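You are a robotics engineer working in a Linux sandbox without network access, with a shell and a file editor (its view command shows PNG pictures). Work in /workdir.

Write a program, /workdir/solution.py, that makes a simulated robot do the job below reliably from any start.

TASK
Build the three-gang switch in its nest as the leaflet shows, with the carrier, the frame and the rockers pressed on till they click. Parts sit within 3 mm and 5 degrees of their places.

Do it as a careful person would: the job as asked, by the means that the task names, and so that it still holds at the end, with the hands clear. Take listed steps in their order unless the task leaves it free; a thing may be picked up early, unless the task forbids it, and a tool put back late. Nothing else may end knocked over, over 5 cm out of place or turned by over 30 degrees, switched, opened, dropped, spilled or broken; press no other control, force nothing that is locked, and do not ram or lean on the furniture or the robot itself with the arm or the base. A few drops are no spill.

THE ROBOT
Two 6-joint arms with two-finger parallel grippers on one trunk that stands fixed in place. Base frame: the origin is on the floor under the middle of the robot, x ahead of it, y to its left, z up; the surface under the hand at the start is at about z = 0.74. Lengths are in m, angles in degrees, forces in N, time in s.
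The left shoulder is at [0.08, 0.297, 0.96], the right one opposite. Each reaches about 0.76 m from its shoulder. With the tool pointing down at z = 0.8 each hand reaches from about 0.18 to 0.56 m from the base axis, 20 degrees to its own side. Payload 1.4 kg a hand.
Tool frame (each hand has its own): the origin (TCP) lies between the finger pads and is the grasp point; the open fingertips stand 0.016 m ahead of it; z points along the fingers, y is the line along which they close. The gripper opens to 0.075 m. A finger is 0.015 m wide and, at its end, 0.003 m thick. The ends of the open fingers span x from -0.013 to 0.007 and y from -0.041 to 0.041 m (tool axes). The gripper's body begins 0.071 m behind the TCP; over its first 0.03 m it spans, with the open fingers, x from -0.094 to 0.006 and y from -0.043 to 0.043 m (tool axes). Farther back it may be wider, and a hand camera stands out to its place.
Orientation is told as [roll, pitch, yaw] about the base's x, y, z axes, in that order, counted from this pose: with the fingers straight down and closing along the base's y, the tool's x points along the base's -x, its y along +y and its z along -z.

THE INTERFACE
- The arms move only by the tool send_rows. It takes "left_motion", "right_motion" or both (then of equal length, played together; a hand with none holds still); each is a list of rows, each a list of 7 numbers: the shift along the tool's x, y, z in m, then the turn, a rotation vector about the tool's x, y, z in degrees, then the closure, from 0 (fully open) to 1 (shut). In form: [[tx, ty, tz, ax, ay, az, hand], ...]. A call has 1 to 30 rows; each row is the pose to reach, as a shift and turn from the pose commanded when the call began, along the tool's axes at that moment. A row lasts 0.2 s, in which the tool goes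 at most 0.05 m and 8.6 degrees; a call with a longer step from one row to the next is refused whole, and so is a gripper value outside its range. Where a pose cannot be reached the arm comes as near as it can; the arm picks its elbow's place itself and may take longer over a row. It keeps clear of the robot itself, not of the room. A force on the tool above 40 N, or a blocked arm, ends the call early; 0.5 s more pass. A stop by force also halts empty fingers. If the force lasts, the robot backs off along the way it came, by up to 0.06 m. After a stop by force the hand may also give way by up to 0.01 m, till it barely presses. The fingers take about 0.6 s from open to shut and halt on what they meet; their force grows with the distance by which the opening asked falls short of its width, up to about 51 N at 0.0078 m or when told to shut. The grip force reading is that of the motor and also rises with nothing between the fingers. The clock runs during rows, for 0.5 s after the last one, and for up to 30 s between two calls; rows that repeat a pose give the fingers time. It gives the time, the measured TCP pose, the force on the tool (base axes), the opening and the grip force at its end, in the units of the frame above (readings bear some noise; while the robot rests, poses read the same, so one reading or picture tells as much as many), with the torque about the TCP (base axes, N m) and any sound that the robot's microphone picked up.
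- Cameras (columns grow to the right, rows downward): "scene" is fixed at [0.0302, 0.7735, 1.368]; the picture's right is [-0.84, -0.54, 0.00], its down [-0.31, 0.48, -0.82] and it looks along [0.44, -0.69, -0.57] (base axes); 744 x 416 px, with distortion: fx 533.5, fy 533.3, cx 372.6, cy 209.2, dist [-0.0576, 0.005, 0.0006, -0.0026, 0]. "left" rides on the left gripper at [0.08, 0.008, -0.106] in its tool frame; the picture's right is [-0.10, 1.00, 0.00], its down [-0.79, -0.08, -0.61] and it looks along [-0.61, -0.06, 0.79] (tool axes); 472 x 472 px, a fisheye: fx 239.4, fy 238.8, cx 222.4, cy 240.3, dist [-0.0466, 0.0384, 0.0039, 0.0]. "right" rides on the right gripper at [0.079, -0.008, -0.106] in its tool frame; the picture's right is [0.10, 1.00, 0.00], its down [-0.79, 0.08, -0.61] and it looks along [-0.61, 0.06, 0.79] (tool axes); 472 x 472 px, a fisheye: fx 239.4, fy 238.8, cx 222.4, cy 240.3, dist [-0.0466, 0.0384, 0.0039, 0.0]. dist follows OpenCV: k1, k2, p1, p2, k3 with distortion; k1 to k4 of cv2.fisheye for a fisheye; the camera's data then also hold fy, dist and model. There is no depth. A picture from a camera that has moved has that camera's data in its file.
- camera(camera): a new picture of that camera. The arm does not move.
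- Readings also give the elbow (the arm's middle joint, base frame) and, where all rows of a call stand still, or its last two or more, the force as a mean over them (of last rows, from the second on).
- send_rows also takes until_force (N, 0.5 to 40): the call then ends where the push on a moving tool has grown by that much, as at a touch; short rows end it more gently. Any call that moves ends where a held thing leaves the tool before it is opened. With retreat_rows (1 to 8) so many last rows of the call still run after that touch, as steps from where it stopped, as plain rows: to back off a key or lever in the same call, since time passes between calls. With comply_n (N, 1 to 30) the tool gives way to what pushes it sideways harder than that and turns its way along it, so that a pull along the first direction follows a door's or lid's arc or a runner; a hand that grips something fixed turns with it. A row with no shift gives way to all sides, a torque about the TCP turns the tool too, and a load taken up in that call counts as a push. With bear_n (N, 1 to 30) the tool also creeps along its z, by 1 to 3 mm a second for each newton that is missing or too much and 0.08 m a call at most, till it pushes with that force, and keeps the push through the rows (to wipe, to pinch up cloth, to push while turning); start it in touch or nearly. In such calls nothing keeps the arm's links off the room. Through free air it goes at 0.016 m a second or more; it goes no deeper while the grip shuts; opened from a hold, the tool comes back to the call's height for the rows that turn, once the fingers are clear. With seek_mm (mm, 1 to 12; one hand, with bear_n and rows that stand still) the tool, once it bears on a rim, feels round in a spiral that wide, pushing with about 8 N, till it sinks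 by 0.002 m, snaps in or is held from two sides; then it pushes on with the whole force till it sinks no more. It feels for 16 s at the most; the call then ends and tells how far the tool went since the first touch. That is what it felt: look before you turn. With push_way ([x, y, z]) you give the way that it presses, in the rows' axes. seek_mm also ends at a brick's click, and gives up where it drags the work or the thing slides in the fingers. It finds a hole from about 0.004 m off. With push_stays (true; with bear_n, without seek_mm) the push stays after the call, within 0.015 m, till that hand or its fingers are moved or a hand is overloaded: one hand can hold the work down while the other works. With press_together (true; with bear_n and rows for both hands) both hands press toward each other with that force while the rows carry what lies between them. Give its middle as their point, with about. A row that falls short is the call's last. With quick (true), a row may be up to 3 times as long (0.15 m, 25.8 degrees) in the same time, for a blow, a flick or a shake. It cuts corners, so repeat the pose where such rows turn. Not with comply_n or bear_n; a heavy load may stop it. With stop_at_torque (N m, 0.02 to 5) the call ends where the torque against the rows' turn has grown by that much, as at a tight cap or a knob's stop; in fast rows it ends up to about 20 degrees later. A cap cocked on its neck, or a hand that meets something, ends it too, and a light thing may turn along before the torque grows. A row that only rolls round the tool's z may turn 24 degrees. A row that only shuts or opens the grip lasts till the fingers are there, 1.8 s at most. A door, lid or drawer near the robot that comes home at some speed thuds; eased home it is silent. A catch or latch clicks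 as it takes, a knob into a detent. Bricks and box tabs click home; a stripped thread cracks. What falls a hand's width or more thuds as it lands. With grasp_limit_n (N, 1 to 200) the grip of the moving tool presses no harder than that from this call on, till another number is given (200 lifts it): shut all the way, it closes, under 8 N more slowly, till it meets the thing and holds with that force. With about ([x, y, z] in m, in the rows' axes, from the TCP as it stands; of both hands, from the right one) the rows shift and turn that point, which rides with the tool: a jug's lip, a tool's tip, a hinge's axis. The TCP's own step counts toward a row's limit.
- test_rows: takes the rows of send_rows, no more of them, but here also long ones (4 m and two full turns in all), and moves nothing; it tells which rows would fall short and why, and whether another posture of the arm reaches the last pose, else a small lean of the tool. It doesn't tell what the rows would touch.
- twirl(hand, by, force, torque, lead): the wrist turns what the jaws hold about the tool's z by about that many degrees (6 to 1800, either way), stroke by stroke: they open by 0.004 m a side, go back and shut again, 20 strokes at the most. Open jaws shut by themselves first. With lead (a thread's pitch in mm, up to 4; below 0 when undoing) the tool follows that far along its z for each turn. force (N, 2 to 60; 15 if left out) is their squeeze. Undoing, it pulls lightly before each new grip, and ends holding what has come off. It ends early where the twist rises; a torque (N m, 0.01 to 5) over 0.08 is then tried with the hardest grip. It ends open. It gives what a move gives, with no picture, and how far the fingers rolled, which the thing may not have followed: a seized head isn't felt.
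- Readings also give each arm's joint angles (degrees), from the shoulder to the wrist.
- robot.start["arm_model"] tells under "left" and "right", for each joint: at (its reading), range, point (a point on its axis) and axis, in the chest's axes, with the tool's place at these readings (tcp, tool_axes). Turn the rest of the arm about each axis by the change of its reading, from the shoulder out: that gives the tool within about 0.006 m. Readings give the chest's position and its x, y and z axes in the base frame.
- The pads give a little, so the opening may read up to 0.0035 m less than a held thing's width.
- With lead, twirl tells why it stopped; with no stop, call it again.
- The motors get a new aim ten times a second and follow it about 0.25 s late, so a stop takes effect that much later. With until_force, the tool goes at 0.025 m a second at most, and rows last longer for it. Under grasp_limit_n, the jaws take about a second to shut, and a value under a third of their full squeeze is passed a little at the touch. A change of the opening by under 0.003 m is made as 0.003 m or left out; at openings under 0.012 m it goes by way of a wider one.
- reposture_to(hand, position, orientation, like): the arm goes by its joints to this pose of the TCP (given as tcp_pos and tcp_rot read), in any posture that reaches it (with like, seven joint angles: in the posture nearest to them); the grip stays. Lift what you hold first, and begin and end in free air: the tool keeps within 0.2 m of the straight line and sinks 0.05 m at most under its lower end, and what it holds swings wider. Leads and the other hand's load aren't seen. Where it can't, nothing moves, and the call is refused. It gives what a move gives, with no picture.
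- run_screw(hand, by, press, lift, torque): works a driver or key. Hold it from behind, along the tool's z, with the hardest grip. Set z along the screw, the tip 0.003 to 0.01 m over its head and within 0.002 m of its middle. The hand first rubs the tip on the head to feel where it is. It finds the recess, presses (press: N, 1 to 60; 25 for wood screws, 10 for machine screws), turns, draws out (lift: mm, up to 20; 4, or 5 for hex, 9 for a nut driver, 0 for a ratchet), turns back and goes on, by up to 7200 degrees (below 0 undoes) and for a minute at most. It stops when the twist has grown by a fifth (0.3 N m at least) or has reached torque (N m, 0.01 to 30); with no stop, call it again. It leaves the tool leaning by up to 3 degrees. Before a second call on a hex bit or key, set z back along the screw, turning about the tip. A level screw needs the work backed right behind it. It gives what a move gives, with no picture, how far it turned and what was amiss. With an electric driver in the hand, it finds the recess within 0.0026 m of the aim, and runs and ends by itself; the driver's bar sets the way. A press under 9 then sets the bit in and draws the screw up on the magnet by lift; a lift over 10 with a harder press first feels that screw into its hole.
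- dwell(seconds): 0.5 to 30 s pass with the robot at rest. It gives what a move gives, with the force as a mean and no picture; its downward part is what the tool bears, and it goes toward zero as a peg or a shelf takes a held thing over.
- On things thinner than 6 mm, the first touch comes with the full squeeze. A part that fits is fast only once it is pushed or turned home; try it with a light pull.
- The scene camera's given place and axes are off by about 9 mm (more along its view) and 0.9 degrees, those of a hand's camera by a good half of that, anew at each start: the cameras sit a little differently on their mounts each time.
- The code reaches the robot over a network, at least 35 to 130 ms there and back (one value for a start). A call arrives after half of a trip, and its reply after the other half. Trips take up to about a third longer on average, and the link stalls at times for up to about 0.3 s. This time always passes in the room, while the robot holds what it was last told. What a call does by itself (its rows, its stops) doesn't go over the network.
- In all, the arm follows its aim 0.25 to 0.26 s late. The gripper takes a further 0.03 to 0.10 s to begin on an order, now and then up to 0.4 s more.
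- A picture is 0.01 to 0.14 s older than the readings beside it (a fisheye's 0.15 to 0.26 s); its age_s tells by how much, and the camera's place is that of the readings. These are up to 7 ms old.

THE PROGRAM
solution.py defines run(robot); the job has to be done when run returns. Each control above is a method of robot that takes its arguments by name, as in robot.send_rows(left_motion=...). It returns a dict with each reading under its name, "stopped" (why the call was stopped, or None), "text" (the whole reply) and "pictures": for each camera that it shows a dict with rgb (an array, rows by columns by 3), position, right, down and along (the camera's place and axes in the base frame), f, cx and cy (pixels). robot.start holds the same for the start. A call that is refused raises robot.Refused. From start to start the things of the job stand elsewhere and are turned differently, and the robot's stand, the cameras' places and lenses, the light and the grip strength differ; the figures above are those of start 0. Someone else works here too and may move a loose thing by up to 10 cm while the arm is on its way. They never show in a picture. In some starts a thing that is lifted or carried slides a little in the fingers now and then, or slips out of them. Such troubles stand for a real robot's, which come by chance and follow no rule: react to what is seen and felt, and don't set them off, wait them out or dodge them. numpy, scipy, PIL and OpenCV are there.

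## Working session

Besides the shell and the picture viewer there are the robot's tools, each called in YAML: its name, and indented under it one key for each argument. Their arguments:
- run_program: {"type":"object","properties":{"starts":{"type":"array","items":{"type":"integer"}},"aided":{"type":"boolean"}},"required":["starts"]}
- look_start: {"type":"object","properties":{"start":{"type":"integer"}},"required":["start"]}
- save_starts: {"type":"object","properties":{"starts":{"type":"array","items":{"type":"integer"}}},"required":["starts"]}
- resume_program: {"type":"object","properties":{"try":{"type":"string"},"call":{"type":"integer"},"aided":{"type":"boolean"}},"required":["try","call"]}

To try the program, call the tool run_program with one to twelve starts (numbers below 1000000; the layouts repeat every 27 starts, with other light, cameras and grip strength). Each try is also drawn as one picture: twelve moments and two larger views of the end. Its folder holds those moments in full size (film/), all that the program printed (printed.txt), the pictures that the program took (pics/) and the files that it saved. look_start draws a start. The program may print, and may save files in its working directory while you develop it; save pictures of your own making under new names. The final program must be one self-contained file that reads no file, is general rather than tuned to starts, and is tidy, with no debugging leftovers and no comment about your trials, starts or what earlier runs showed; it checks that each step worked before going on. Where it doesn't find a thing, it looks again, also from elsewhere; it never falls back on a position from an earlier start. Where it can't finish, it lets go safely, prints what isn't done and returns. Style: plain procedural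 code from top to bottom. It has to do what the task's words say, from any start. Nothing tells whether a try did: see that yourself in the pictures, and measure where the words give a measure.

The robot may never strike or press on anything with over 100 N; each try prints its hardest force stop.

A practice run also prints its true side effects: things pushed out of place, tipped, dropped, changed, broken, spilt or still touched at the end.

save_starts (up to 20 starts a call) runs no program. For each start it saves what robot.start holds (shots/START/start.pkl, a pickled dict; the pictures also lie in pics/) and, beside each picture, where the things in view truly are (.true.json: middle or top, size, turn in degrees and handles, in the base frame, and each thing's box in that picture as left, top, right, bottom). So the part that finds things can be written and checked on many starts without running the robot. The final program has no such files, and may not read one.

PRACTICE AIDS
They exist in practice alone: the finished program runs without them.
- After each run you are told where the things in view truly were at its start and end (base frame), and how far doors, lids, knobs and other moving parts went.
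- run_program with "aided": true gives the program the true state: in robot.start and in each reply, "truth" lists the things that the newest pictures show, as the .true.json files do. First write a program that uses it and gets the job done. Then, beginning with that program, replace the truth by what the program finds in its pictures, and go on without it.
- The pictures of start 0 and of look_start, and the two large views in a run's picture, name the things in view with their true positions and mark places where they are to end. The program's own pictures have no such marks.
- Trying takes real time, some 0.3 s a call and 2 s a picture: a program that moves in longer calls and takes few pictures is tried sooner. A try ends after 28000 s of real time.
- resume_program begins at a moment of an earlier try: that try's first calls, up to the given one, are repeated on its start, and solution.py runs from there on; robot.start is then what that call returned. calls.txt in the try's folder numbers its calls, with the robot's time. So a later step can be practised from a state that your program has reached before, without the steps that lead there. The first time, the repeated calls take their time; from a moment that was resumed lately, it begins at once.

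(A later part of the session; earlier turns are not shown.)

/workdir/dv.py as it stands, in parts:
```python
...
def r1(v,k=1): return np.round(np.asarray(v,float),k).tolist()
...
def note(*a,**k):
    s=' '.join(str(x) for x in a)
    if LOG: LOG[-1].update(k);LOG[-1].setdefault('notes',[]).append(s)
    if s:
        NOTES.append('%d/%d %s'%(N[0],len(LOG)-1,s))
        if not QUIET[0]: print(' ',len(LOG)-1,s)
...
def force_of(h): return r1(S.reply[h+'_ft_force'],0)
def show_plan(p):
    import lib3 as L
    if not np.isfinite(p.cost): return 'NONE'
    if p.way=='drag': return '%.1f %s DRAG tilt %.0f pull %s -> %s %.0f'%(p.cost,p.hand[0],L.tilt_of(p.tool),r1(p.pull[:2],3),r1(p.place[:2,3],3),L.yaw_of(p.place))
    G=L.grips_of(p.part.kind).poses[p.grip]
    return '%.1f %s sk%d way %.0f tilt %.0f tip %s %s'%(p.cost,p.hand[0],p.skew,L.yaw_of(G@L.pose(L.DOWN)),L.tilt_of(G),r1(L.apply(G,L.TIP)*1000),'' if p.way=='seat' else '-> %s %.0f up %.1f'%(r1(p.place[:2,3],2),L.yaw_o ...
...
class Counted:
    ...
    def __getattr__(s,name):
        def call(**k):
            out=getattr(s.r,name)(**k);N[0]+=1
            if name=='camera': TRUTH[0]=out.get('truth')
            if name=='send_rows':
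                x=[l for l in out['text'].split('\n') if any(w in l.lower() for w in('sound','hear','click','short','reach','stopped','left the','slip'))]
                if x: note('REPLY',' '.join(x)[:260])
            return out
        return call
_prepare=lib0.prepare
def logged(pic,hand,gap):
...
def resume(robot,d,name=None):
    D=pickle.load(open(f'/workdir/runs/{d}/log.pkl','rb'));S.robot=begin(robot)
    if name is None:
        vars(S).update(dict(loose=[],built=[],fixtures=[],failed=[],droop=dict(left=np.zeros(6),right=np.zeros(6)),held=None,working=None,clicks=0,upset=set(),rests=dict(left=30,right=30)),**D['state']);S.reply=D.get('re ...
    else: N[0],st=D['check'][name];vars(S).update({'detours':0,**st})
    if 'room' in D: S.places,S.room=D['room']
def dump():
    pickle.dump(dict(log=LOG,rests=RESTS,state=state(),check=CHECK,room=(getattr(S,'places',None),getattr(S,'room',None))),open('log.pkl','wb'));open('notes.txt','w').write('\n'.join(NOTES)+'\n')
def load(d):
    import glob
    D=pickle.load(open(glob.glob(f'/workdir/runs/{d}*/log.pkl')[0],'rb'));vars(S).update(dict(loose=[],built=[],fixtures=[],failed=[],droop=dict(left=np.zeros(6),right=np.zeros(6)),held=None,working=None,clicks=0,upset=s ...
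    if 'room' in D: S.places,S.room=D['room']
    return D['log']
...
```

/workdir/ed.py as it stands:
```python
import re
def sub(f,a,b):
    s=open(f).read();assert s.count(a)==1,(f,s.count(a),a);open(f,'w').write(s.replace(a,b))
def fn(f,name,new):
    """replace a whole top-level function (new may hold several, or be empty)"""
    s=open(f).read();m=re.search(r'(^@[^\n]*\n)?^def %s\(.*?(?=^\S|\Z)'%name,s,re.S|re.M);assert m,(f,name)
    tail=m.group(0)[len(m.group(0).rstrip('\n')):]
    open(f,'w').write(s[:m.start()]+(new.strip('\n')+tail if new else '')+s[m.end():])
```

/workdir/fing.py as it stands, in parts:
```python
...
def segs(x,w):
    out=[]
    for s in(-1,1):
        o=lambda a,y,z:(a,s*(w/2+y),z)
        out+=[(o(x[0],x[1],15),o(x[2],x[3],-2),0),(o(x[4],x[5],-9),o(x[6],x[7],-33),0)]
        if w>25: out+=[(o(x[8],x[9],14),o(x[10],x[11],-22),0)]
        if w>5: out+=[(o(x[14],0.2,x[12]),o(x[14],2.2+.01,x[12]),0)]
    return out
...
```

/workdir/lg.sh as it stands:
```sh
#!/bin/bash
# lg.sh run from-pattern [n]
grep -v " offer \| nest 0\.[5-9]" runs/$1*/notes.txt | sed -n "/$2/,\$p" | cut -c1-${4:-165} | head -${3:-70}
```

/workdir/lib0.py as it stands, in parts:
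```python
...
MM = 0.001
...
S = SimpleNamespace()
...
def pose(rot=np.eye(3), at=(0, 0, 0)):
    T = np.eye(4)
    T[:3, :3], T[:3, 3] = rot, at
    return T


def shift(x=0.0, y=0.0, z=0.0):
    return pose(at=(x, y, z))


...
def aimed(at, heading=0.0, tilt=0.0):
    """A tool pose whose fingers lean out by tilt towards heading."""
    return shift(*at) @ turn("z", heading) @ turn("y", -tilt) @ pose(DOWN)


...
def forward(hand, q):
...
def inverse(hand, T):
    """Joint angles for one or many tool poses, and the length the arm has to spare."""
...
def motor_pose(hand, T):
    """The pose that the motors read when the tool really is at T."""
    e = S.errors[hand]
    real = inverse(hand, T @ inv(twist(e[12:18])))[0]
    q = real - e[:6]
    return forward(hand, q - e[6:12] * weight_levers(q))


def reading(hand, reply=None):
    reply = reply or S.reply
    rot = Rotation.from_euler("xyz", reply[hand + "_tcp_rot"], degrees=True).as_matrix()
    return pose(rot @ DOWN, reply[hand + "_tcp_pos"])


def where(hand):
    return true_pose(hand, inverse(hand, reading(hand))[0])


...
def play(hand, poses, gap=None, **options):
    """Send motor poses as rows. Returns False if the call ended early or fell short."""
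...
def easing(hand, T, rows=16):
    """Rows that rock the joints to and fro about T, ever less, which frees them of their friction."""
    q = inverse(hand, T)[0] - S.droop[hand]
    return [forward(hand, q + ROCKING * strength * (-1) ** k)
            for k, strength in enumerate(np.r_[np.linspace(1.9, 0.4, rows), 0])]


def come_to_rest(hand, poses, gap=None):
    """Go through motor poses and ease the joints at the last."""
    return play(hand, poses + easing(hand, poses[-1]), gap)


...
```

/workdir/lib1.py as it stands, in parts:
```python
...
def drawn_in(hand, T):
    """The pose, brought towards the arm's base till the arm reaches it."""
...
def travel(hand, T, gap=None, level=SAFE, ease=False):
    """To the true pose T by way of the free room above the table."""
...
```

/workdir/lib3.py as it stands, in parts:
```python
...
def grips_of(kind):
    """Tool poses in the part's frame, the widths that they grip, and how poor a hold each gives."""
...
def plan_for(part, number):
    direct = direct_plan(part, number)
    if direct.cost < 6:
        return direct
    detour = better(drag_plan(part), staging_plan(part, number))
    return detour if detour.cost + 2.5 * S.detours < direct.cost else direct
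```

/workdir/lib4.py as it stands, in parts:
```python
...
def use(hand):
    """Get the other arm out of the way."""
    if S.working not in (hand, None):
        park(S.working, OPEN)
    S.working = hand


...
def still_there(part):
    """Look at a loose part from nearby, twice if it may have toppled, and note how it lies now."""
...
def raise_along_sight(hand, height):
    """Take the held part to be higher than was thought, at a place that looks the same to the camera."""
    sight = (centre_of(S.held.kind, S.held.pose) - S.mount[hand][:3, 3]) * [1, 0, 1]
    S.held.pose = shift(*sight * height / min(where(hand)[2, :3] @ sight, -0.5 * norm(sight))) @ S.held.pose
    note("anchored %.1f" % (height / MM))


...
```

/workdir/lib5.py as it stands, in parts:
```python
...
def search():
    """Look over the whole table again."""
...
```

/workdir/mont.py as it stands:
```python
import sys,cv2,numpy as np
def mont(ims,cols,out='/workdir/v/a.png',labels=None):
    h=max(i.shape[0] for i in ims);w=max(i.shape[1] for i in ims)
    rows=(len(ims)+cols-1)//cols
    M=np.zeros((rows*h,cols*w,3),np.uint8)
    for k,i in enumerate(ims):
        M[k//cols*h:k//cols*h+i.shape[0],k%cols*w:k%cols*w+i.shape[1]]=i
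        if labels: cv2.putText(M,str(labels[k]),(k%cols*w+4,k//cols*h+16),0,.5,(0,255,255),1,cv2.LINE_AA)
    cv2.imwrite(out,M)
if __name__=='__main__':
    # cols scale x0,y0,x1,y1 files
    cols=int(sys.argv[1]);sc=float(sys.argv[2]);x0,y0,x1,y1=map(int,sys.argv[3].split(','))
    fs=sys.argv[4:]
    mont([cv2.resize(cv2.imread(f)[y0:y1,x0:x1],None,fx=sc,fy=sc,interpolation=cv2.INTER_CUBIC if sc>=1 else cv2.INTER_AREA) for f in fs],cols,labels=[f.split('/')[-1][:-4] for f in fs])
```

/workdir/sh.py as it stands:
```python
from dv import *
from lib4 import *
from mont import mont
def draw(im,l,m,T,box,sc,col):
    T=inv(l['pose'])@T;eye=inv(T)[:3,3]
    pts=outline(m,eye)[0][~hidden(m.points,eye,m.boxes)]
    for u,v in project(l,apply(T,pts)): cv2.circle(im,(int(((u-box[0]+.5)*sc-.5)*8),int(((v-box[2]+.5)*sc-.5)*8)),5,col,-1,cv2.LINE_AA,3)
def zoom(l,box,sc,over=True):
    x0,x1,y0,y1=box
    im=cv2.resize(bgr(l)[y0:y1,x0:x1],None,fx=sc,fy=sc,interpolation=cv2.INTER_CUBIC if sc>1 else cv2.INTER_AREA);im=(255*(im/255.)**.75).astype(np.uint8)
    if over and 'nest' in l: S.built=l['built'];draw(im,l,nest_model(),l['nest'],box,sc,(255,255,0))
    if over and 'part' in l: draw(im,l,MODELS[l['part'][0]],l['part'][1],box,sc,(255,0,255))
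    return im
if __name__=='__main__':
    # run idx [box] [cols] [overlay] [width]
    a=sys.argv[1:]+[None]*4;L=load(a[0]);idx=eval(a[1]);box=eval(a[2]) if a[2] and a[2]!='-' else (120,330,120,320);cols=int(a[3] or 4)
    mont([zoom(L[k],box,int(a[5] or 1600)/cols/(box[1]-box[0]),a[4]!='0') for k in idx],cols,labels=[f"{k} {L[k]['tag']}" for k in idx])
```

```bash
cd /workdir; cat > ev.sh <<'E'
#!/bin/bash
# ev.sh run : only the noteworthy lines
for d in runs/$1*; do echo "#### $d"; python - $d <<'P'
import sys,re
L=[l.rstrip() for l in open(sys.argv[1]+'/notes.txt') if ' offer ' not in l]
seg=[];segs=[]
for l in L:
    seg.append(l)
    if l.startswith('== done') or l.startswith('== ready'): segs.append(seg);seg=[]
segs.append(seg)
for s in segs:
    if not s: continue
    if s[-1].startswith('== ready'):
        w=[l for l in s if re.search(r'mount 0\.[0-6]|nest 0\.[0-5]|STOP|stopped|reach',l)]
        if w: print('ready:',' | '.join(x[:70] for x in w))
        continue
    o=[];feel=0;last=None
    for l in s:
        w=l.split()
        if len(w)<2 or w[0]=='==': continue
        k=w[1]
        if k=='miss':
            if w[0]!=last: feel+=1
            last=w[0];continue
        if feel and k not in('held','nest','anchored'): o.append('f%d'%feel);feel=0
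        if k=='close': o.append('c%s'%w[3][1:]+('' if 'up 1.0' in l else '^'+w[7]))
        elif k=='PLAN': o.append('[%s]'%(w[4]+w[5]+(' '+w[6] if w[6]!='sk0' else '')+(' t'+w[w.index('tilt')+1])+('>' if '->' in l else '') if w[4]!='NONE' else 'NONE'))
        elif k=='pre': o.append('p'+w[2][1:])
        elif k=='off': o.append('w'+w[-1])
        elif k=='shut': o.append('s'+w[2][1:])
        elif k=='press' and 'snap' in l: o.append('snap'+w[2])
        elif k=='press' and w[2] in('28','32','48') : o.append('P'+w[2])
        elif k=='RESULT': o.append('=%s'%w[4])
        elif k=='SURVEY': o.append('SURVEY'+''.join(w[2:]))
        elif k=='REPLY' and 'snap' not in l: o.append('!'+' '.join(w[2:])[:38]+'@'+w[0])
        elif k in('laid','dragged','DROPPED','LOST','FOUND'): o.append(k+'@'+w[0])
        elif 'SLID' in l: o.append('SLID@'+w[0])
        elif k=='nest' and float(w[2])<.4: o.append('n'+w[2][1:])
    t=' '.join(o)
    if len(sys.argv)>2 or t.count('[')!=1 or re.search(r'f[3-9]|f1\d|!|SLID|DROP|P\d|n\.|[cps]\.[0-5]',t) or t.count('=')!=1: print(s[-1].split()[2] if s[-1].startswith('== done') else 'FAILED',s[0].split()[0],t)
P
done
E
chmod +x ev.sh; ./ev.sh 037
```

```text
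#### runs/037_start10
carrier0 84/36 c.91 [4.9l DRAG t35>] p.88 dragged@88/37 c.91 [4.1l t33] p.93 w-1.0 s.87 f1 snap20 =0.1
frame0 190/67 c.86 [4.6r t9] p.87 w-1.4 s.83 f1 =1.1 snap20 =-0.1
rocker0 234/77 c.84 [6.9r t54>] p.72 w-0.7 s.42 laid@248/80 c.89 [2.9r t18] p.87 w-0.8 s.82 f1 snap20 =-0.2
#### runs/037_start25
frame0 186/64 c.81 [5.6r DRAG t51>] p.84 dragged@190/65 c.83 [7.5r t33] p.77 c.83 [5.5r DRAG t39>] p.82 dragged@213/71 c.82 [7.4r t27] p.79 w-1.1 s.74 f1 snap28 =-0.3
#### runs/037_start3
carrier0 84/36 c.94 [5.2l DRAG t46>] p.92 dragged@89/37 c.85 [4.9l DRAG t36>] p.90 dragged@100/40 c.93 [3.1l t27] p.90 w-1.0 s.87 f1 snap24 =0.3
frame0 211/71 c.82 [6.6r t6>] p.82 w-1.1 s.80 laid@225/74 c.85 [3.4l t12] p.78 w-0.6 s.73 f1 snap16 =-0.4
rocker0 262/83 c.83 [5.9r t42>] p.79 w-0.4 s.63 laid@278/86 c.89 [2.4l t9] p.85 w-1.0 s.83 f1 P28 =0.9 snap20 =-0.3
#### runs/037_start7
ready: 77/33 nest 0.23
carrier0 84/36 c.83 [7.4l t18>] p.92 w-1.1 s.88 laid@100/39 c.93 [4.9r t36] p.92 w-1.1 s.89 f1 snap24 =0.7
toggle0 169/61 SURVEY[] c.83 [4.2r t30] p.80 w-0.8 s.67 f1 !right hand out of reach, approached as@187/66 n.20 f2 =0.2
toggle1 233/80 c.61 [20.3r t54>] !stopped in row 15 (right hand): the fo@234/80 c.78 [22.7r t54>] p.81 !stopped in row 10 (right hand): the fo@245/83 c.79 [23.7r t57>] p.84 w-0.8 s.76 laid@271/88 c.77 [5.7r t36] p.83 w-0.7 s.71 f3 =0.5
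frame0 308/99 c.81 [5.1r DRAG t20>] p.87 dragged@312/100 c.83 [6.1r t24] p.78 w-1.2 s.77 f1 !stopped in row 19 (right hand): the fo@336/106 f1 laid@346/108 c.83 [7.1r t-6] p.82 w-1.1 s.81 f1 =1.3 snap24 =-0.5
```

```bash
cd /workdir; ./lg.sh 037_start7 "done carrier0" 100 230 | grep -v "== held\|after\|press" | head -62; ./lg.sh 037_start25 "190.65" 12 200
```

```text
== done carrier0 call 139 t 290
169/61 SURVEY []
171/62 close toggle 0.83 [0.354, -0.042] up 1.0 [-0.005, 0.002, -0.0]
171/62 PLAN toggle 0 4.2 r sk0 way -90 tilt 30 tip [-0.0, 0.0, 21.5] 
174/63 pre 0.80 [0.4 -7.0 2.3|0.0 0.0 0.1]
178/63 off [-0.3, -0.5, 0.3] jump [0.1, -0.1, -0.0] w -0.8
179/64 shut 0.67 [1.8 0.1 -1.4|-0.1 0.0 0.0]
183/65 held 0.60 0.69 0.74 [1.1 -0.2 -2.2|-0.0 3.2 0.0] 
186/66 miss [-6.4 -0.3 5.5|0.3 0.6 -0.9]
187/66 REPLY right hand out of reach, approached as far as the arm can: row 12 (row 12: the arm is stretched; short by 0.005 m and 0.0 degrees)
188/67 nest 0.20
188/67 miss [10.9 -12.2 16.3|-0.9 -1.6 -0.7]
195/68 held 0.60 0.47 0.59 [1.0 -0.2 -2.6|0.0 5.1 -0.0] 
198/69 miss [-0.2 -0.5 1.7|0.2 -0.0 -0.1]
204/71 RESULT toggle 0 0.2 0
== done toggle0 call 204 t 441
206/72 close toggle 0.82 [0.402, -0.02] up 1.0 [-0.006, 0.001, -0.0]
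206/72 PLAN toggle 2 3.2 r sk0 way 90 tilt 24 tip [0.0, 0.0, 21.5] 
209/73 pre 0.79 [2.4 2.6 0.8|-0.0 -0.0 -1.8]
215/73 off [-1.5, -0.5, -0.3] jump [1.1, 0.1, 0.2] w -0.8
216/74 shut 0.72 [-0.0 -0.4 0.4|0.0 0.0 -0.1]
220/75 held 0.63 0.66 0.68 [1.0 0.0 -1.9|0.0 3.2 -0.0] 
223/76 miss [0.5 0.6 1.8|0.2 0.4 -0.1]
229/78 RESULT toggle 2 0.5 0
== done toggle2 call 229 t 505
233/80 rests [0.61, 0.36, 0.45, 0.35, 0.38, 0.24]
233/80 close toggle 0.61 [0.761, -0.048] up 1.0 [-0.028, -0.002, 0.005]
233/80 PLAN toggle 1 20.3 r sk0 way -90 tilt 54 tip [0.0, 8.0, 14.0] -> [0.42, -0.04] 165 up 1.0
242/82 rests [0.82, 0.54, 0.66, 0.51, 0.65, 0.47]
242/82 close toggle 0.78 [0.733, -0.05] up 1.0 [0.001, 0.003, 0.0]
242/82 PLAN toggle 1 22.7 r sk0 way -90 tilt 54 tip [0.0, 8.0, 20.0] -> [0.42, -0.04] 165 up 1.0
244/83 pre 0.81 [0.1 1.1 -1.0|0.1 0.1 2.8]
254/85 rests [0.83, 0.5, 0.63, 0.48, 0.63, 0.46]
254/85 close toggle 0.79 [0.733, -0.047] up 1.0 [0.003, -0.0, 0.001]
254/85 PLAN toggle 1 23.7 r sk0 way -90 tilt 57 tip [0.0, 8.0, 17.0] -> [0.42, -0.04] 165 up 1.0
256/86 pre 0.84 [3.1 -1.4 -1.3|0.0 -0.0 -3.1]
265/86 off [0.9, 0.6, 3.1] jump [1.5, 0.3, -0.5] w -0.8
266/87 shut 0.76 [0.8 0.0 0.0|0.0 0.0 -0.0]
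270/88 held 0.68 0.66 0.83 [-1.2 0.4 2.1|-0.0 3.6 0.0] 
271/88 laid [-0.7 2.9 0.7|0.4 -0.2 -0.3]
278/90 rests [0.81, 0.48, 0.59, 0.41, 0.45, 0.51]
278/90 close toggle 0.77 [0.42, -0.043] up 1.0 [-0.006, -0.002, -0.0]
278/90 PLAN toggle 1 5.7 r sk0 way 180 tilt 36 tip [0.0, 0.0, 23.0] 
281/91 pre 0.83 [-4.1 -2.1 1.9|0.0 -0.0 -0.8]
288/91 off [0.1, -0.8, -1.3] jump [0.6, -0.6, 0.6] w -0.7
289/92 shut 0.71 [0.9 -0.2 -0.5|-0.0 0.0 0.0]
293/93 held 0.66 0.64 0.65 [0.1 -0.1 -0.1|-0.0 0.1 0.0] 
296/94 miss [1.7 0.3 5.7|0.1 -0.4 -0.3]
298/95 miss [3.2 2.4 5.7|0.8 -0.4 -0.4]
300/96 miss [-1.0 -0.8 1.9|-0.2 -0.8 -0.4]
306/98 RESULT toggle 1 0.5 0
== done toggle1 call 306 t 717
308/99 close frame 0.81 [0.555, -0.291] up 1.0 [-0.001, 0.001, -0.0]
308/99 PLAN frame 0 5.1 r DRAG tilt 20 pull [-0.067, 0.034] -> [0.513, -0.271] 101
310/100 pre 0.87 [-0.3 -0.2 -1.3|-0.1 0.1 -0.2]
312/100 dragged [-56.2, 28.8, 3.6] [4.0, -0.0, -0.0]
317/102 rests [0.87, 0.69]
317/102 close frame 0.83 [0.513, -0.272] up 1.0 [0.018, -0.003, -0.0]
317/102 PLAN frame 0 6.1 r sk0 way 0 tilt 24 tip [-15.8, 29.4, 7.5] 
319/103 pre 0.78 [5.4 -0.4 0.2|0.1 0.5 0.0]
326/103 off [-1.0, -0.7, 0.4] jump [0.3, -0.0, 0.1] w -1.2
327/104 shut 0.77 [2.0 -0.1 -0.6|-0.0 -0.7 -0.1]
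190/65 dragged [-68.7, -3.1, 2.8] [1.0, 0.0, -1.0]
195/67 rests [0.87, 0.7]
195/67 close frame 0.83 [0.698, -0.294] up 1.0 [0.019, 0.001, 0.0]
195/67 PLAN frame 0 7.5 r sk0 way 180 tilt 33 tip [43.6, -0.0, 7.5] 
198/68 pre 0.77 [2.6 1.9 -6.4|0.4 -0.3 -0.5]
209/70 rests [0.87, 0.7]
209/70 close frame 0.83 [0.714, -0.293] up 1.0 [0.002, -0.003, 0.006]
209/70 PLAN frame 0 5.5 r DRAG tilt 39 pull [-0.065, -0.038] -> [0.65, -0.323] -178
211/71 pre 0.82 [-0.1 -2.5 -0.7|0.0 0.3 -0.0]
213/71 dragged [-55.9, -36.7, 4.4] [3.0, 1.0, -1.0]
218/73 rests [0.86, 0.69]
218/73 close frame 0.82 [0.65, -0.321] up 1.0 [0.028, 0.006, 0.0]
```

```bash
cd /workdir; grep -h "stopped" runs/037_start7/notes.txt | cut -c1-300; grep "offer toggle" runs/037_start7/notes.txt | head -20; ./lg.sh 037_start7 "327.104" 16 200; python sh.py 037_start7 "[66,67,80,83,86,106]" "(40,420,60,400)" 3 1 1500
```

```text
234/80 REPLY stopped in row 15 (right hand): the force on the tool passed its limit at 40 N (the readings are from after the stop); the commanded pose is now the measured one
245/83 REPLY stopped in row 10 (right hand): the force on the tool passed its limit at 40 N (the readings are from after the stop); the commanded pose is now the measured one
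336/106 REPLY stopped in row 19 (right hand): the force on the tool passed its limit at 40 N (the readings are from after the stop); the commanded pose is now the measured one
82/35 offer toggle [0.398, -0.02] 0.69 0.98
82/35 offer toggle [0.35, -0.044] 0.77 0.94
82/35 offer toggle [0.482, 0.352] 0.18 0.20
82/35 offer toggle [0.376, -0.034] 0.48 0.63
82/35 offer toggle [0.698, -0.184] 0.50 0.50
82/35 offer toggle [0.42, -0.006] 0.72 1.01
82/35 offer toggle [0.42, -0.034] 0.83 1.11
169/61 offer toggle [0.748, -0.044] 0.67 0.83
169/61 offer toggle [0.354, -0.04] 0.78 0.95
169/61 offer toggle [0.402, -0.022] 0.81 0.94
169/61 offer toggle [0.478, 0.352] 0.25 0.27
169/61 offer toggle [0.558, -0.376] 0.35 0.36
327/104 shut 0.77 [2.0 -0.1 -0.6|-0.0 -0.7 -0.1]
== held frame0 call 328 t 783
331/105 held 0.72 [0.4 -0.0 -0.3|-0.2 -0.3 -0.2]
335/106 miss [-3.7 1.4 -0.3|2.3 0.9 0.3]
335/106 held 0.76 [-0.1 -0.4 2.0|-1.8 -3.0 -0.3]
335/106 miss [-3.8 0.9 1.7|0.5 -2.0 -0.1]
336/106 REPLY stopped in row 19 (right hand): the force on the tool passed its limit at 40 N (the readings are from after the stop); the commanded pose is now the measured one
337/107 miss [-3.2 0.9 0.3|1.3 -1.1 0.4]
337/107 held 0.77 [-0.0 -0.1 0.6|-0.5 -1.2 -0.2]
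337/107 miss [-3.3 0.8 0.9|0.8 -2.3 0.1]
345/108 held 0.72 [-0.0 0.1 -0.4|0.5 0.1 0.0]
346/108 laid [1.8 1.3 1.9|0.3 -0.1 0.0]
353/110 rests [0.87, 0.7]
353/110 close frame 0.83 [0.342, -0.059] up 1.0 [0.0, -0.003, 0.0]
353/110 PLAN frame 0 7.1 r sk0 way 0 tilt -6 tip [23.8, -29.4, 6.0] 
356/111 pre 0.82 [-0.0 -2.8 -0.4|-0.1 0.2 0.0]
```

View /workdir/v/a.png

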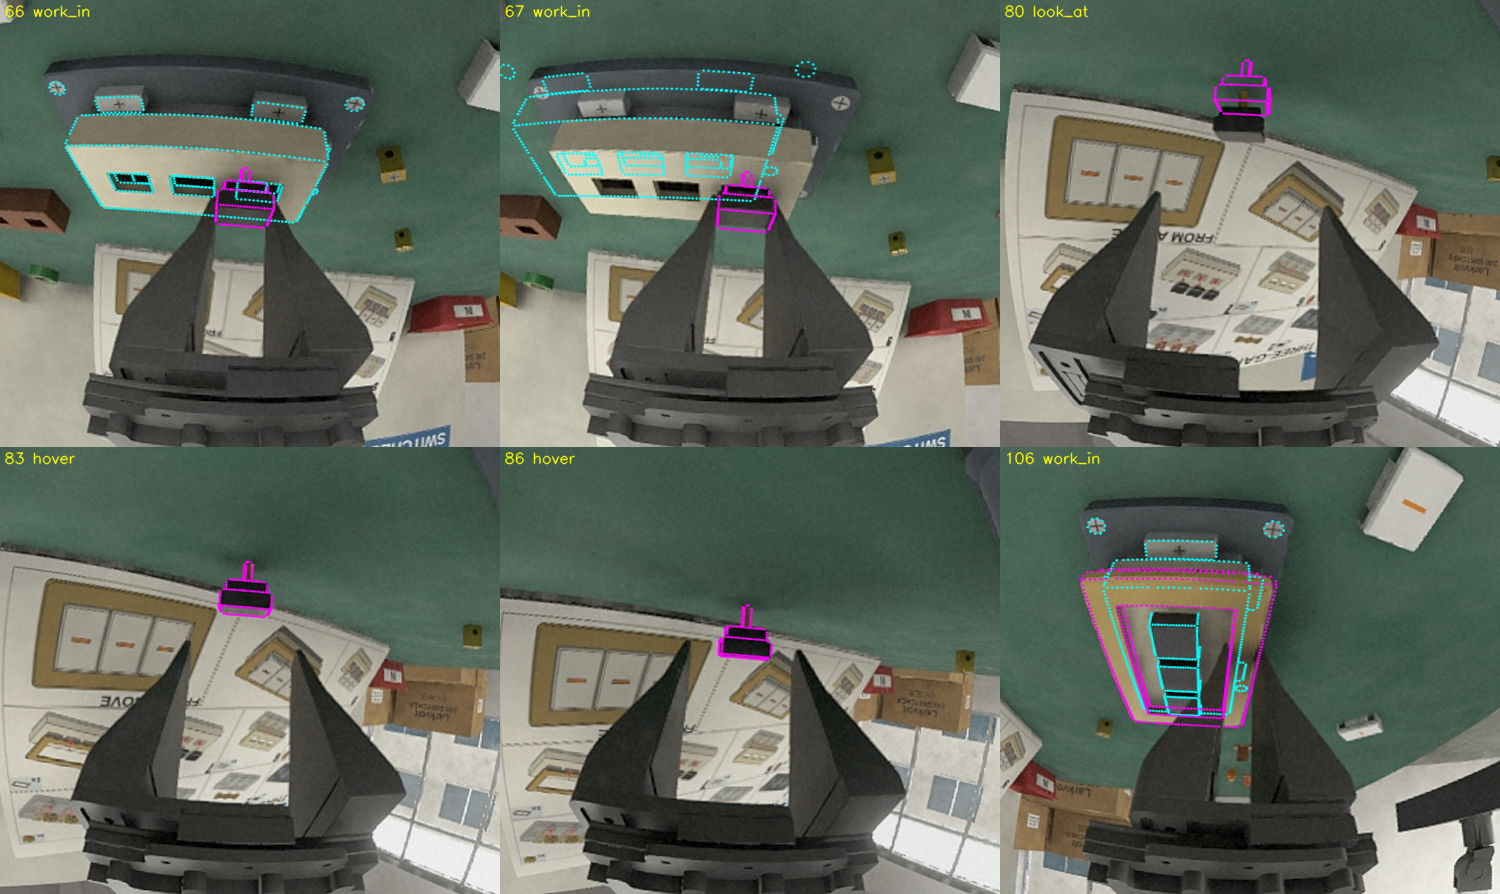

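```bash
cd /workdir; cat > t34.py <<'E'
from dv import *
from lib4 import *
import glob
for d in sorted(glob.glob('runs/03[67]*')):
    L=load(d[5:]);R=load.D['rests']
    sp=[(round(float(inverse(r[0],forward(r[0],r[1]))[1])*1000,1),r[5],r[6][:4]) for r in R]
    w=[(round(float(inverse(l['hand'],forward(l['hand'],l['q']))[1])*1000,1),l['call']) for l in L if l['tag'] in('work_in','put_on')]
    print(d[5:],[s for s in sp if s[0]<9],'| seat',[x for x in w if x[0]<14])
E
python t34.py; sed -n '230,250p;330,338p' runs/037_start7/calls.txt | cut -c1-200
```

```text
036_start83 [(8.5, 95, 'trav'), (8.4, 321, 'trav'), (6.9, 361, 'trav'), (7.6, 363, 'move'), (5.6, 376, 'trav'), (7.5, 383, 'trav'), (8.3, 385, 'move'), (8.4, 387, 'move'), (4.5, 471, 'trav'), (3.6, 473, 'move')] | seat [(10.3, 96), (11.9, 99), (7.1, 322), (12.8, 325), (3.2, 472), (6.4, 475), (11.8, 500), (12.6, 531), (13.4, 565)]
036_start84 [(5.8, 156, 'trav'), (8.0, 158, 'move'), (3.1, 192, 'trav'), (0.3, 194, 'move'), (1.0, 195, 'move'), (3.8, 197, 'move'), (3.1, 198, 'move'), (2.7, 199, 'move'), (2.3, 200, 'move'), (2.1, 202, 'move'), (6.7, 361, 'trav'), (3.6, 375, 'trav'), (4.5, 377, 'move'), (4.6, 378, 'move'), (4.8, 380, 'move'), (5.2, 381, 'move'), (4.9, 383, 'move')] | seat [(5.6, 157), (9.4, 160)]
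036_start85 [(6.3, 97, 'trav'), (5.8, 99, 'move'), (6.4, 109, 'trav'), (7.3, 111, 'move'), (6.4, 121, 'trav'), (8.2, 123, 'move'), (6.6, 228, 'trav'), (7.6, 230, 'move'), (8.1, 231, 'move'), (8.6, 232, 'move'), (8.8, 233, 'move'), (2.3, 327, 'trav'), (0.0, 329, 'move'), (0.0, 330, 'move'), (0.0, 331, 'move'), (0.0, 332, 'move'), (0.0, 333, 'move'), (0.0, 334, 'move'), (0.0, 335, 'move'), (0.0, 336, 'move'), (0.0, 337, 'move'), (0.0, 338, 'move'), (0.0, 339, 'move'), (7.2, 366, 'trav'), (0.1, 368, 'move'), (0.5, 369, 'move'), (0.0, 370, 'move'), (0.0, 371, 'move'), (0.0, 372, 'move'), (0.8, 373, 'move'), (0.6, 374, 'move'), (1.8, 376, 'move'), (2.1, 378, 'move'), (2.3, 379, 'move'), (2.9, 380, 'move'), (1.3, 443, 'trav'), (3.0, 445, 'move'), (1.3, 488, 'trav'), (3.1, 490, 'move'), (4.5, 491, 'move'), (4.3, 492, 'move'), (4.0, 494, 'move'), (4.7, 495, 'move'), (5.0, 514, 'trav'), (0.1, 516, 'move'), (0.0, 517, 'move'), (0.0, 518, 'move'), (0.4, 519, 'move'), (2.1, 520, 'move'), (1.3, 521, 'move'), (1.6, 522, 'move'), (1.5, 523, 'move'), (7.1, 546, 'move'), (4.7, 575, 'trav'), (2.8, 577, 'move'), (4.6, 578, 'move'), (5.5, 579, 'move'), (6.2, 580, 'move'), (6.4, 581, 'move'), (5.6, 583, 'move'), (5.9, 584, 'move'), (5.4, 611, 'trav')] | seat [(5.7, 98), (7.1, 101), (5.8, 110), (7.6, 113), (6.7, 122), (9.1, 125), (10.0, 387), (12.9, 390), (13.6, 394), (13.2, 396), (10.2, 399), (12.9, 402), (13.5, 404), (13.1, 408), (10.2, 411), (11.3, 414), (13.0, 418), (1.2, 444), (4.7, 447)]
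036_start86 [(6.9, 378, 'trav'), (7.2, 380, 'move'), (7.4, 393, 'trav'), (7.6, 395, 'move'), (6.7, 396, 'move'), (6.8, 397, 'move'), (7.1, 398, 'move'), (6.7, 399, 'move')] | seat [(6.4, 379), (8.8, 382)]
037_start10 [] | seat [(11.9, 105), (13.5, 267)]
037_start25 [(8.7, 126, 'trav'), (8.8, 173, 'trav'), (5.9, 197, 'trav'), (7.4, 199, 'move'), (8.3, 200, 'move'), (8.6, 201, 'move'), (7.9, 202, 'move'), (7.6, 203, 'move'), (7.0, 204, 'move')] | seat [(13.4, 97), (8.6, 127), (11.2, 130), (6.9, 174), (13.5, 177), (13.6, 263)]
037_start3 [(8.8, 142, 'trav')] | seat []
037_start7 [(6.6, 243, 'trav'), (6.6, 292, 'trav')] | seat [(8.1, 123), (12.2, 127), (10.2, 183), (0.2, 188), (11.0, 195), (6.0, 293), (12.1, 296), (10.5, 298), (12.7, 300), (13.8, 335), (1.8, 337), (9.7, 403)]
230 508.6 s send_rows
231 508.6 s camera
232 510.7 s send_rows
233 510.7 s camera
234 517.6 s send_rows
235 520.0 s send_rows
236 523.9 s send_rows
237 527.9 s send_rows
238 531.8 s send_rows
239 535.8 s send_rows
240 535.8 s camera
241 538.1 s send_rows
242 538.1 s camera
243 546.9 s send_rows
244 546.9 s camera
245 549.3 s send_rows
246 551.1 s send_rows
247 553.3 s send_rows
248 557.4 s send_rows
249 561.3 s send_rows
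250 565.3 s send_rows
330 791.0 s send_rows
331 791.0 s camera
332 795.8 s send_rows
333 802.4 s send_rows
334 803.3 s send_rows
335 803.4 s camera
336 808.0 s send_rows
337 808.1 s camera
338 810.3 s send_rows
```

```bash
cd /workdir; python - <<'E'
from ed import *
sub('dv.py',"""if x: note('REPLY',' '.join(x)[:260])""","""if x: note('REPLY',' '.join(x)[:260])
                if out['stopped']:
                    h=[a for a in k if a.endswith('_motion')][0][:-7];T=lib0.reading(h,out)
                    note('AT',r1(T[:3,3],3),'force',out[h+'_ft_force'],'spare %.1f'%(lib0.inverse(h,T)[1]*1000),'rows',len(k[h+'_motion']),sys._getframe(2).f_code.co_name)""")
E
cat > solution.py <<'E'
import sys;sys.path.insert(0,'/workdir')
import dv
from lib5 import *
def run(robot):
  try:
    dv.resume(robot,'037_start7','done toggle2')
    part=[p for p in S.loose if p.kind=='toggle'][0];still_there(part)
    plan=plan_for(part,1);print(show_plan(plan));hand='right'
    G=grips_of('toggle').poses[plan.grip]
    travel(hand,drawn_in(hand,shift(z=.06)@part.pose@G),.05)
    for z in(.04,.022,.018):
      T=drawn_in(hand,shift(z=z)@part.pose@G);g=motor_pose(hand,T)
      play(hand,[g]*3);print(z,'spare %.1f'%(inverse(hand,g)[1]*1000),force_of(hand))
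      for P in easing(hand,g)[:6]:
        play(hand,[P]);print('   ',force_of(hand),r1((where(hand)-T)[:3,3]/MM),S.reply['stopped'])
      print(play(hand,easing(hand,g)),force_of(hand))
    S.robot.camera(camera='scene');S.robot.camera(camera='left')
  finally: dv.dump()
E
```

```text
(no output)
```

resume_program:
  try: "037_start7"
  call: 229

```text
start 7: the program ran to its end; ended at 548 s after 31 calls; force stops 0; side effects: none; picture: runs/038_start7/film.png
truly, at the start (base frame, m): common bar middle [0.541, -0.176, 0.749], turned 13.0 degrees; neon lamp block middle [0.518, 0.325, 0.749], turned -22.0 degrees; screw terminal middle [0.568, 0.084, 0.749], turned 122.0 degrees; seesaw contact middle [0.487, 0.363, 0.749], turned 57.0 degrees; plunger toggle middle [0.348, -0.039, 0.753], turned 118.0 degrees; screw terminal middle [0.6, 0.28, 0.749], turned -100.0 degrees; seesaw contact middle [0.512, 0.208, 0.749], turned 93.0 degrees; plunger toggle middle [0.731, -0.028, 0.753], turned 124.0 degrees; screw terminal middle [0.669, 0.154, 0.749], turned -42.0 degrees; seesaw contact middle [0.602, 0.238, 0.749], turned -146.0 degrees; plunger toggle middle [0.395, -0.016, 0.753], turned 38.0 degrees; toggle carrier middle [0.521, 0.45, 0.749], turned -20.0 degrees; gold frame middle [0.56, -0.274, 0.744], turned -128.0 degrees; white rocker middle [0.475, -0.114, 0.746], turned 173.0 degrees; white rocker middle [0.434, 0.063, 0.746], turned -49.0 degrees; white rocker middle [0.494, 0.116, 0.746], turned 8.0 degrees
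truly, at the end (base frame, m): common bar middle [0.541, -0.176, 0.749], turned 13.0 degrees; neon lamp block middle [0.518, 0.325, 0.749], turned -22.0 degrees; screw terminal middle [0.568, 0.084, 0.749], turned 122.0 degrees; seesaw contact middle [0.487, 0.363, 0.749], turned 57.0 degrees; plunger toggle middle [0.567, 0.009, 0.773], turned 90.0 degrees; screw terminal middle [0.6, 0.28, 0.749], turned -100.0 degrees; seesaw contact middle [0.512, 0.208, 0.749], turned 93.0 degrees; plunger toggle middle [0.731, -0.028, 0.753], turned 124.0 degrees; screw terminal middle [0.669, 0.154, 0.749], turned -42.0 degrees; seesaw contact middle [0.602, 0.238, 0.749], turned -146.0 degrees; plunger toggle middle [0.567, -0.05, 0.773], turned -90.0 degrees; toggle carrier middle [0.568, -0.02, 0.769], turned 90.0 degrees; gold frame middle [0.56, -0.274, 0.744], turned -128.0 degrees; white rocker middle [0.475, -0.114, 0.746], turned 173.0 degrees; white rocker middle [0.394, 0.127, 0.746], turned -48.0 degrees; white rocker middle [0.494, 0.116, 0.746], turned 8.0 degrees
  1 rests [0.61, 0.37, 0.55, 0.36, 0.49, 0.29]
  1 close toggle 0.61 [0.761, -0.048] up 1.0 [-0.027, -0.001, 0.005]
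19.0 r sk0 way -90 tilt 57 tip [0.0, 4.0, 18.5] -> [0.42, -0.04] 165 up 1.0
0.04 spare 5.9 [1.0, 1.0, 0.0]
    [-2.0, -0.0, 0.0] [-5.6, 6.5, -10.1] None
    [1.0, 0.0, -1.0] [-1.7, -4.7, -8.8] None
    [-6.0, -3.0, 2.0] [-3.2, 2.6, -6.3] None
    [6.0, 2.0, -1.0] [-0.1, -5.0, -3.3] None
    [-8.0, -3.0, 2.0] [2.5, 3.1, 8.0] None
    [-0.0, -0.0, -1.0] [-2.4, -5.0, -9.3] None
True [9.0, 3.0, -2.0]
0.022 spare 6.1 [-7.0, -2.0, 2.0]
    [-8.0, -3.0, 2.0] [-3.5, 5.2, -6.9] None
    [10.0, 5.0, -2.0] [0.5, -5.4, -5.8] None
    [-4.0, -2.0, 0.0] [-2.0, 2.5, -2.2] None
    [10.0, 4.0, -3.0] [-0.5, -4.2, -3.9] None
    [-10.0, -3.0, 2.0] [-3.7, 2.9, -2.9] None
    [10.0, 4.0, -2.0] [-0.4, -3.2, -1.6] None
True [2.0, 1.0, -1.0]
0.018 spare 6.0 [-6.0, -2.0, 1.0]
    [-9.0, -3.0, 3.0] [-3.5, 4.4, -6.3] None
    [9.0, 3.0, -2.0] [-3.4, -3.6, -7.4] None
    [-1.0, -1.0, 0.0] [-5.3, 5.1, -5.6] None
    [7.0, 3.0, -2.0] [-4.2, -2.1, -7.1] None
    [2.0, 1.0, -1.0] [-6.2, 4.1, -4.0] None
    [2.0, 1.0, -1.0] [-2.0, -3.5, -2.4] None
True [2.0, 2.0, 0.0]
```

```bash
cd /workdir; cat > solution.py <<'E'
import sys;sys.path.insert(0,'/workdir')
import dv
from lib5 import *
def run(robot):
  try:
    dv.resume(robot,'037_start7','done toggle2');dv.QUIET[0]=True
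    hand='right';part=[p for p in S.loose if p.kind=='toggle'][0]
    use(hand);travel(hand,aimed((.55,-.3,.9),0,40),.05)
    for tilt in(54,30):
     for sp in(12,8,5,3,1.5,.3):
      T=aimed((.5,-.3,.86),0,tilt)
      while inverse(hand,T)[1]>sp*MM: T=shift(x=.0002)@T
      play(hand,[T]*2);res=[]
      for k in range(2):
        ok=come_to_rest(hand,[T]);res.append((ok,force_of(hand),r1((reading(hand)-T)[:3,3]/MM)))
        if not ok: print(S.reply['text'][:200])
      print(tilt,sp,res)
  finally: dv.dump()
E
```

```text
(no output)
```

resume_program:
  try: "037_start7"
  call: 229

```text
start 7: the program ran to its end; ended at 605 s after 37 calls; force stops 10, the hardest at 40 N; side effects: none; picture: runs/039_start7/film.png
truly, at the start (base frame, m): common bar middle [0.541, -0.176, 0.749], turned 13.0 degrees; neon lamp block middle [0.518, 0.325, 0.749], turned -22.0 degrees; screw terminal middle [0.568, 0.084, 0.749], turned 122.0 degrees; seesaw contact middle [0.487, 0.363, 0.749], turned 57.0 degrees; plunger toggle middle [0.348, -0.039, 0.753], turned 118.0 degrees; screw terminal middle [0.6, 0.28, 0.749], turned -100.0 degrees; seesaw contact middle [0.512, 0.208, 0.749], turned 93.0 degrees; plunger toggle middle [0.731, -0.028, 0.753], turned 124.0 degrees; screw terminal middle [0.669, 0.154, 0.749], turned -42.0 degrees; seesaw contact middle [0.602, 0.238, 0.749], turned -146.0 degrees; plunger toggle middle [0.395, -0.016, 0.753], turned 38.0 degrees; toggle carrier middle [0.521, 0.45, 0.749], turned -20.0 degrees; gold frame middle [0.56, -0.274, 0.744], turned -128.0 degrees; white rocker middle [0.475, -0.114, 0.746], turned 173.0 degrees; white rocker middle [0.434, 0.063, 0.746], turned -49.0 degrees; white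 rocker middle [0.494, 0.116, 0.746], turned 8.0 degrees
truly, at the end (base frame, m): common bar middle [0.541, -0.176, 0.749], turned 13.0 degrees; neon lamp block middle [0.518, 0.325, 0.749], turned -22.0 degrees; screw terminal middle [0.568, 0.084, 0.749], turned 122.0 degrees; seesaw contact middle [0.487, 0.363, 0.749], turned 57.0 degrees; plunger toggle middle [0.567, 0.009, 0.773], turned 90.0 degrees; screw terminal middle [0.6, 0.28, 0.749], turned -100.0 degrees; seesaw contact middle [0.512, 0.208, 0.749], turned 93.0 degrees; plunger toggle middle [0.731, -0.028, 0.753], turned 124.0 degrees; screw terminal middle [0.669, 0.154, 0.749], turned -42.0 degrees; seesaw contact middle [0.602, 0.238, 0.749], turned -146.0 degrees; plunger toggle middle [0.567, -0.05, 0.773], turned -90.0 degrees; toggle carrier middle [0.568, -0.02, 0.769], turned 90.0 degrees; gold frame middle [0.56, -0.274, 0.744], turned -128.0 degrees; white rocker middle [0.475, -0.114, 0.746], turned 173.0 degrees; white rocker middle [0.394, 0.127, 0.746], turned -48.0 degrees; white rocker middle [0.494, 0.116, 0.746], turned 8.0 degrees

left_torque: [0.02, 0.02, 0.03]
left_width: 0.0748
left_grip_force: 0.1
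left_joint 
time_s: 555.7
left_tcp_pos: [0.2607, 0.4517, 0.9294]
left_tcp_rot: [3.5, 3.3, 17.2]
left_ft_force: [-1.0, 0.4, 0.0]
left_torque: [-0.03, -0.02, 0.0]
left_width: 0.0748
left_grip_force: 0.1
left_joint 
54 1.5 [(False, [9.0, 0.0, -1.0], [-13.2, 1.3, -31.5]), (False, [8.0, 1.0, -1.0], [-17.2, 2.6, -32.4])]
time_s: 557.5
left_tcp_pos: [0.2607, 0.4517, 0.9294]
left_tcp_rot: [3.5, 3.3, 17.2]
left_ft_force: [-1.0, -0.3, 0.2]
left_torque: [-0.02, 0.01, -0.01]
left_width: 0.0748
left_grip_force: 0.0
left_join
time_s: 558.7
left_tcp_pos: [0.2607, 0.4516, 0.9294]
left_tcp_rot: [3.5, 3.3, 17.2]
left_ft_force: [0.1, -0.3, -0.2]
left_torque: [0.0, 0.0, -0.01]
left_width: 0.0748
left_grip_force: 0.1
left_joint a
54 0.3 [(False, [10.0, -0.0, -1.0], [-18.2, 2.6, -31.7]), (False, [10.0, 0.0, -2.0], [-21.3, 3.5, -46.1])]
30 12 [(True, [-2.0, -0.0, 1.0], [2.2, 1.4, 14.3]), (True, [4.0, -1.0, 1.0], [2.8, 1.7, 11.6])]
30 8 [(True, [2.0, 0.0, 0.0], [3.7, 1.7, 13.7]), (True, [-0.0, -0.0, 0.0], [2.3, 1.4, 7.9])]
30 5 [(True, [-1.0, 0.0, 0.0], [2.6, 1.8, 13.7]), (True, [-5.0, 0.0, -1.0], [2.8, 1.8, 15.7])]
time_s: 595.9
left_tcp_pos: [0.2607, 0.4517, 0.9294]
left_tcp_rot: [3.5, 3.3, 17.2]
left_ft_force: [-0.4, 0.2, -0.7]
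left_torque: [0.01, -0.06, 0.02]
left_width: 0.0748
left_grip_force: 0.0
left_joint
30 3 [(True, [-3.0, -1.0, -0.0], [0.2, 2.1, 10.9]), (False, [8.0, -0.0, -0.0], [-18.7, -0.1, -28.2])]
time_s: 597.9
left_tcp_pos: [0.2607, 0.4517, 0.9294]
left_tcp_rot: [3.5, 3.3, 17.2]
left_ft_force: [-0.2, 0.6, -0.4]
left_torque: [0.0, -0.01, 0.0]
left_width: 0.0748
left_grip_force: 0.0
left_joint a
time_s: 601.0
left_tcp_pos: [0.2607, 0.4517, 0.9294]
left_tcp_rot: [3.5, 3.3, 17.2]
left_ft_force: [-0.3, 0.2, -0.4]
left_torque: [0.02, -0.01, 0.01]
left_width: 0.0748
left_grip_force: 0.0
left_joint
30 1.5 [(False, [8.0, 0.0, 0.0], [-25.3, 2.7, -32.3]), (False, [6.0, -0.0, -0.0], [-23.9, 1.2, -33.3])]
time_s: 603.5
left_tcp_pos: [0.2607, 0.4516, 0.9294]
left_tcp_rot: [3.5, 3.3, 17.2]
left_ft_force: [0.5, -0.9, -1.5]
left_torque: [-0.01, -0.01, -0.02]
left_width: 0.0748
left_grip_force: 0.1
left_joi
time_s: 605.3
left_tcp_pos: [0.2606, 0.4517, 0.9295]
left_tcp_rot: [3.5, 3.3, 17.2]
left_ft_force: [-0.3, -0.5, -0.1]
left_torque: [0.01, 0.0, 0.0]
left_width: 0.0748
left_grip_force: 0.0
left_joint a
30 0.3 [(False, [-4.0, -1.0, -4.0], [-31.6, 4.0, -44.4]), (False, [6.0, 1.0, -1.0], [-12.7, 6.5, -14.6])]
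```

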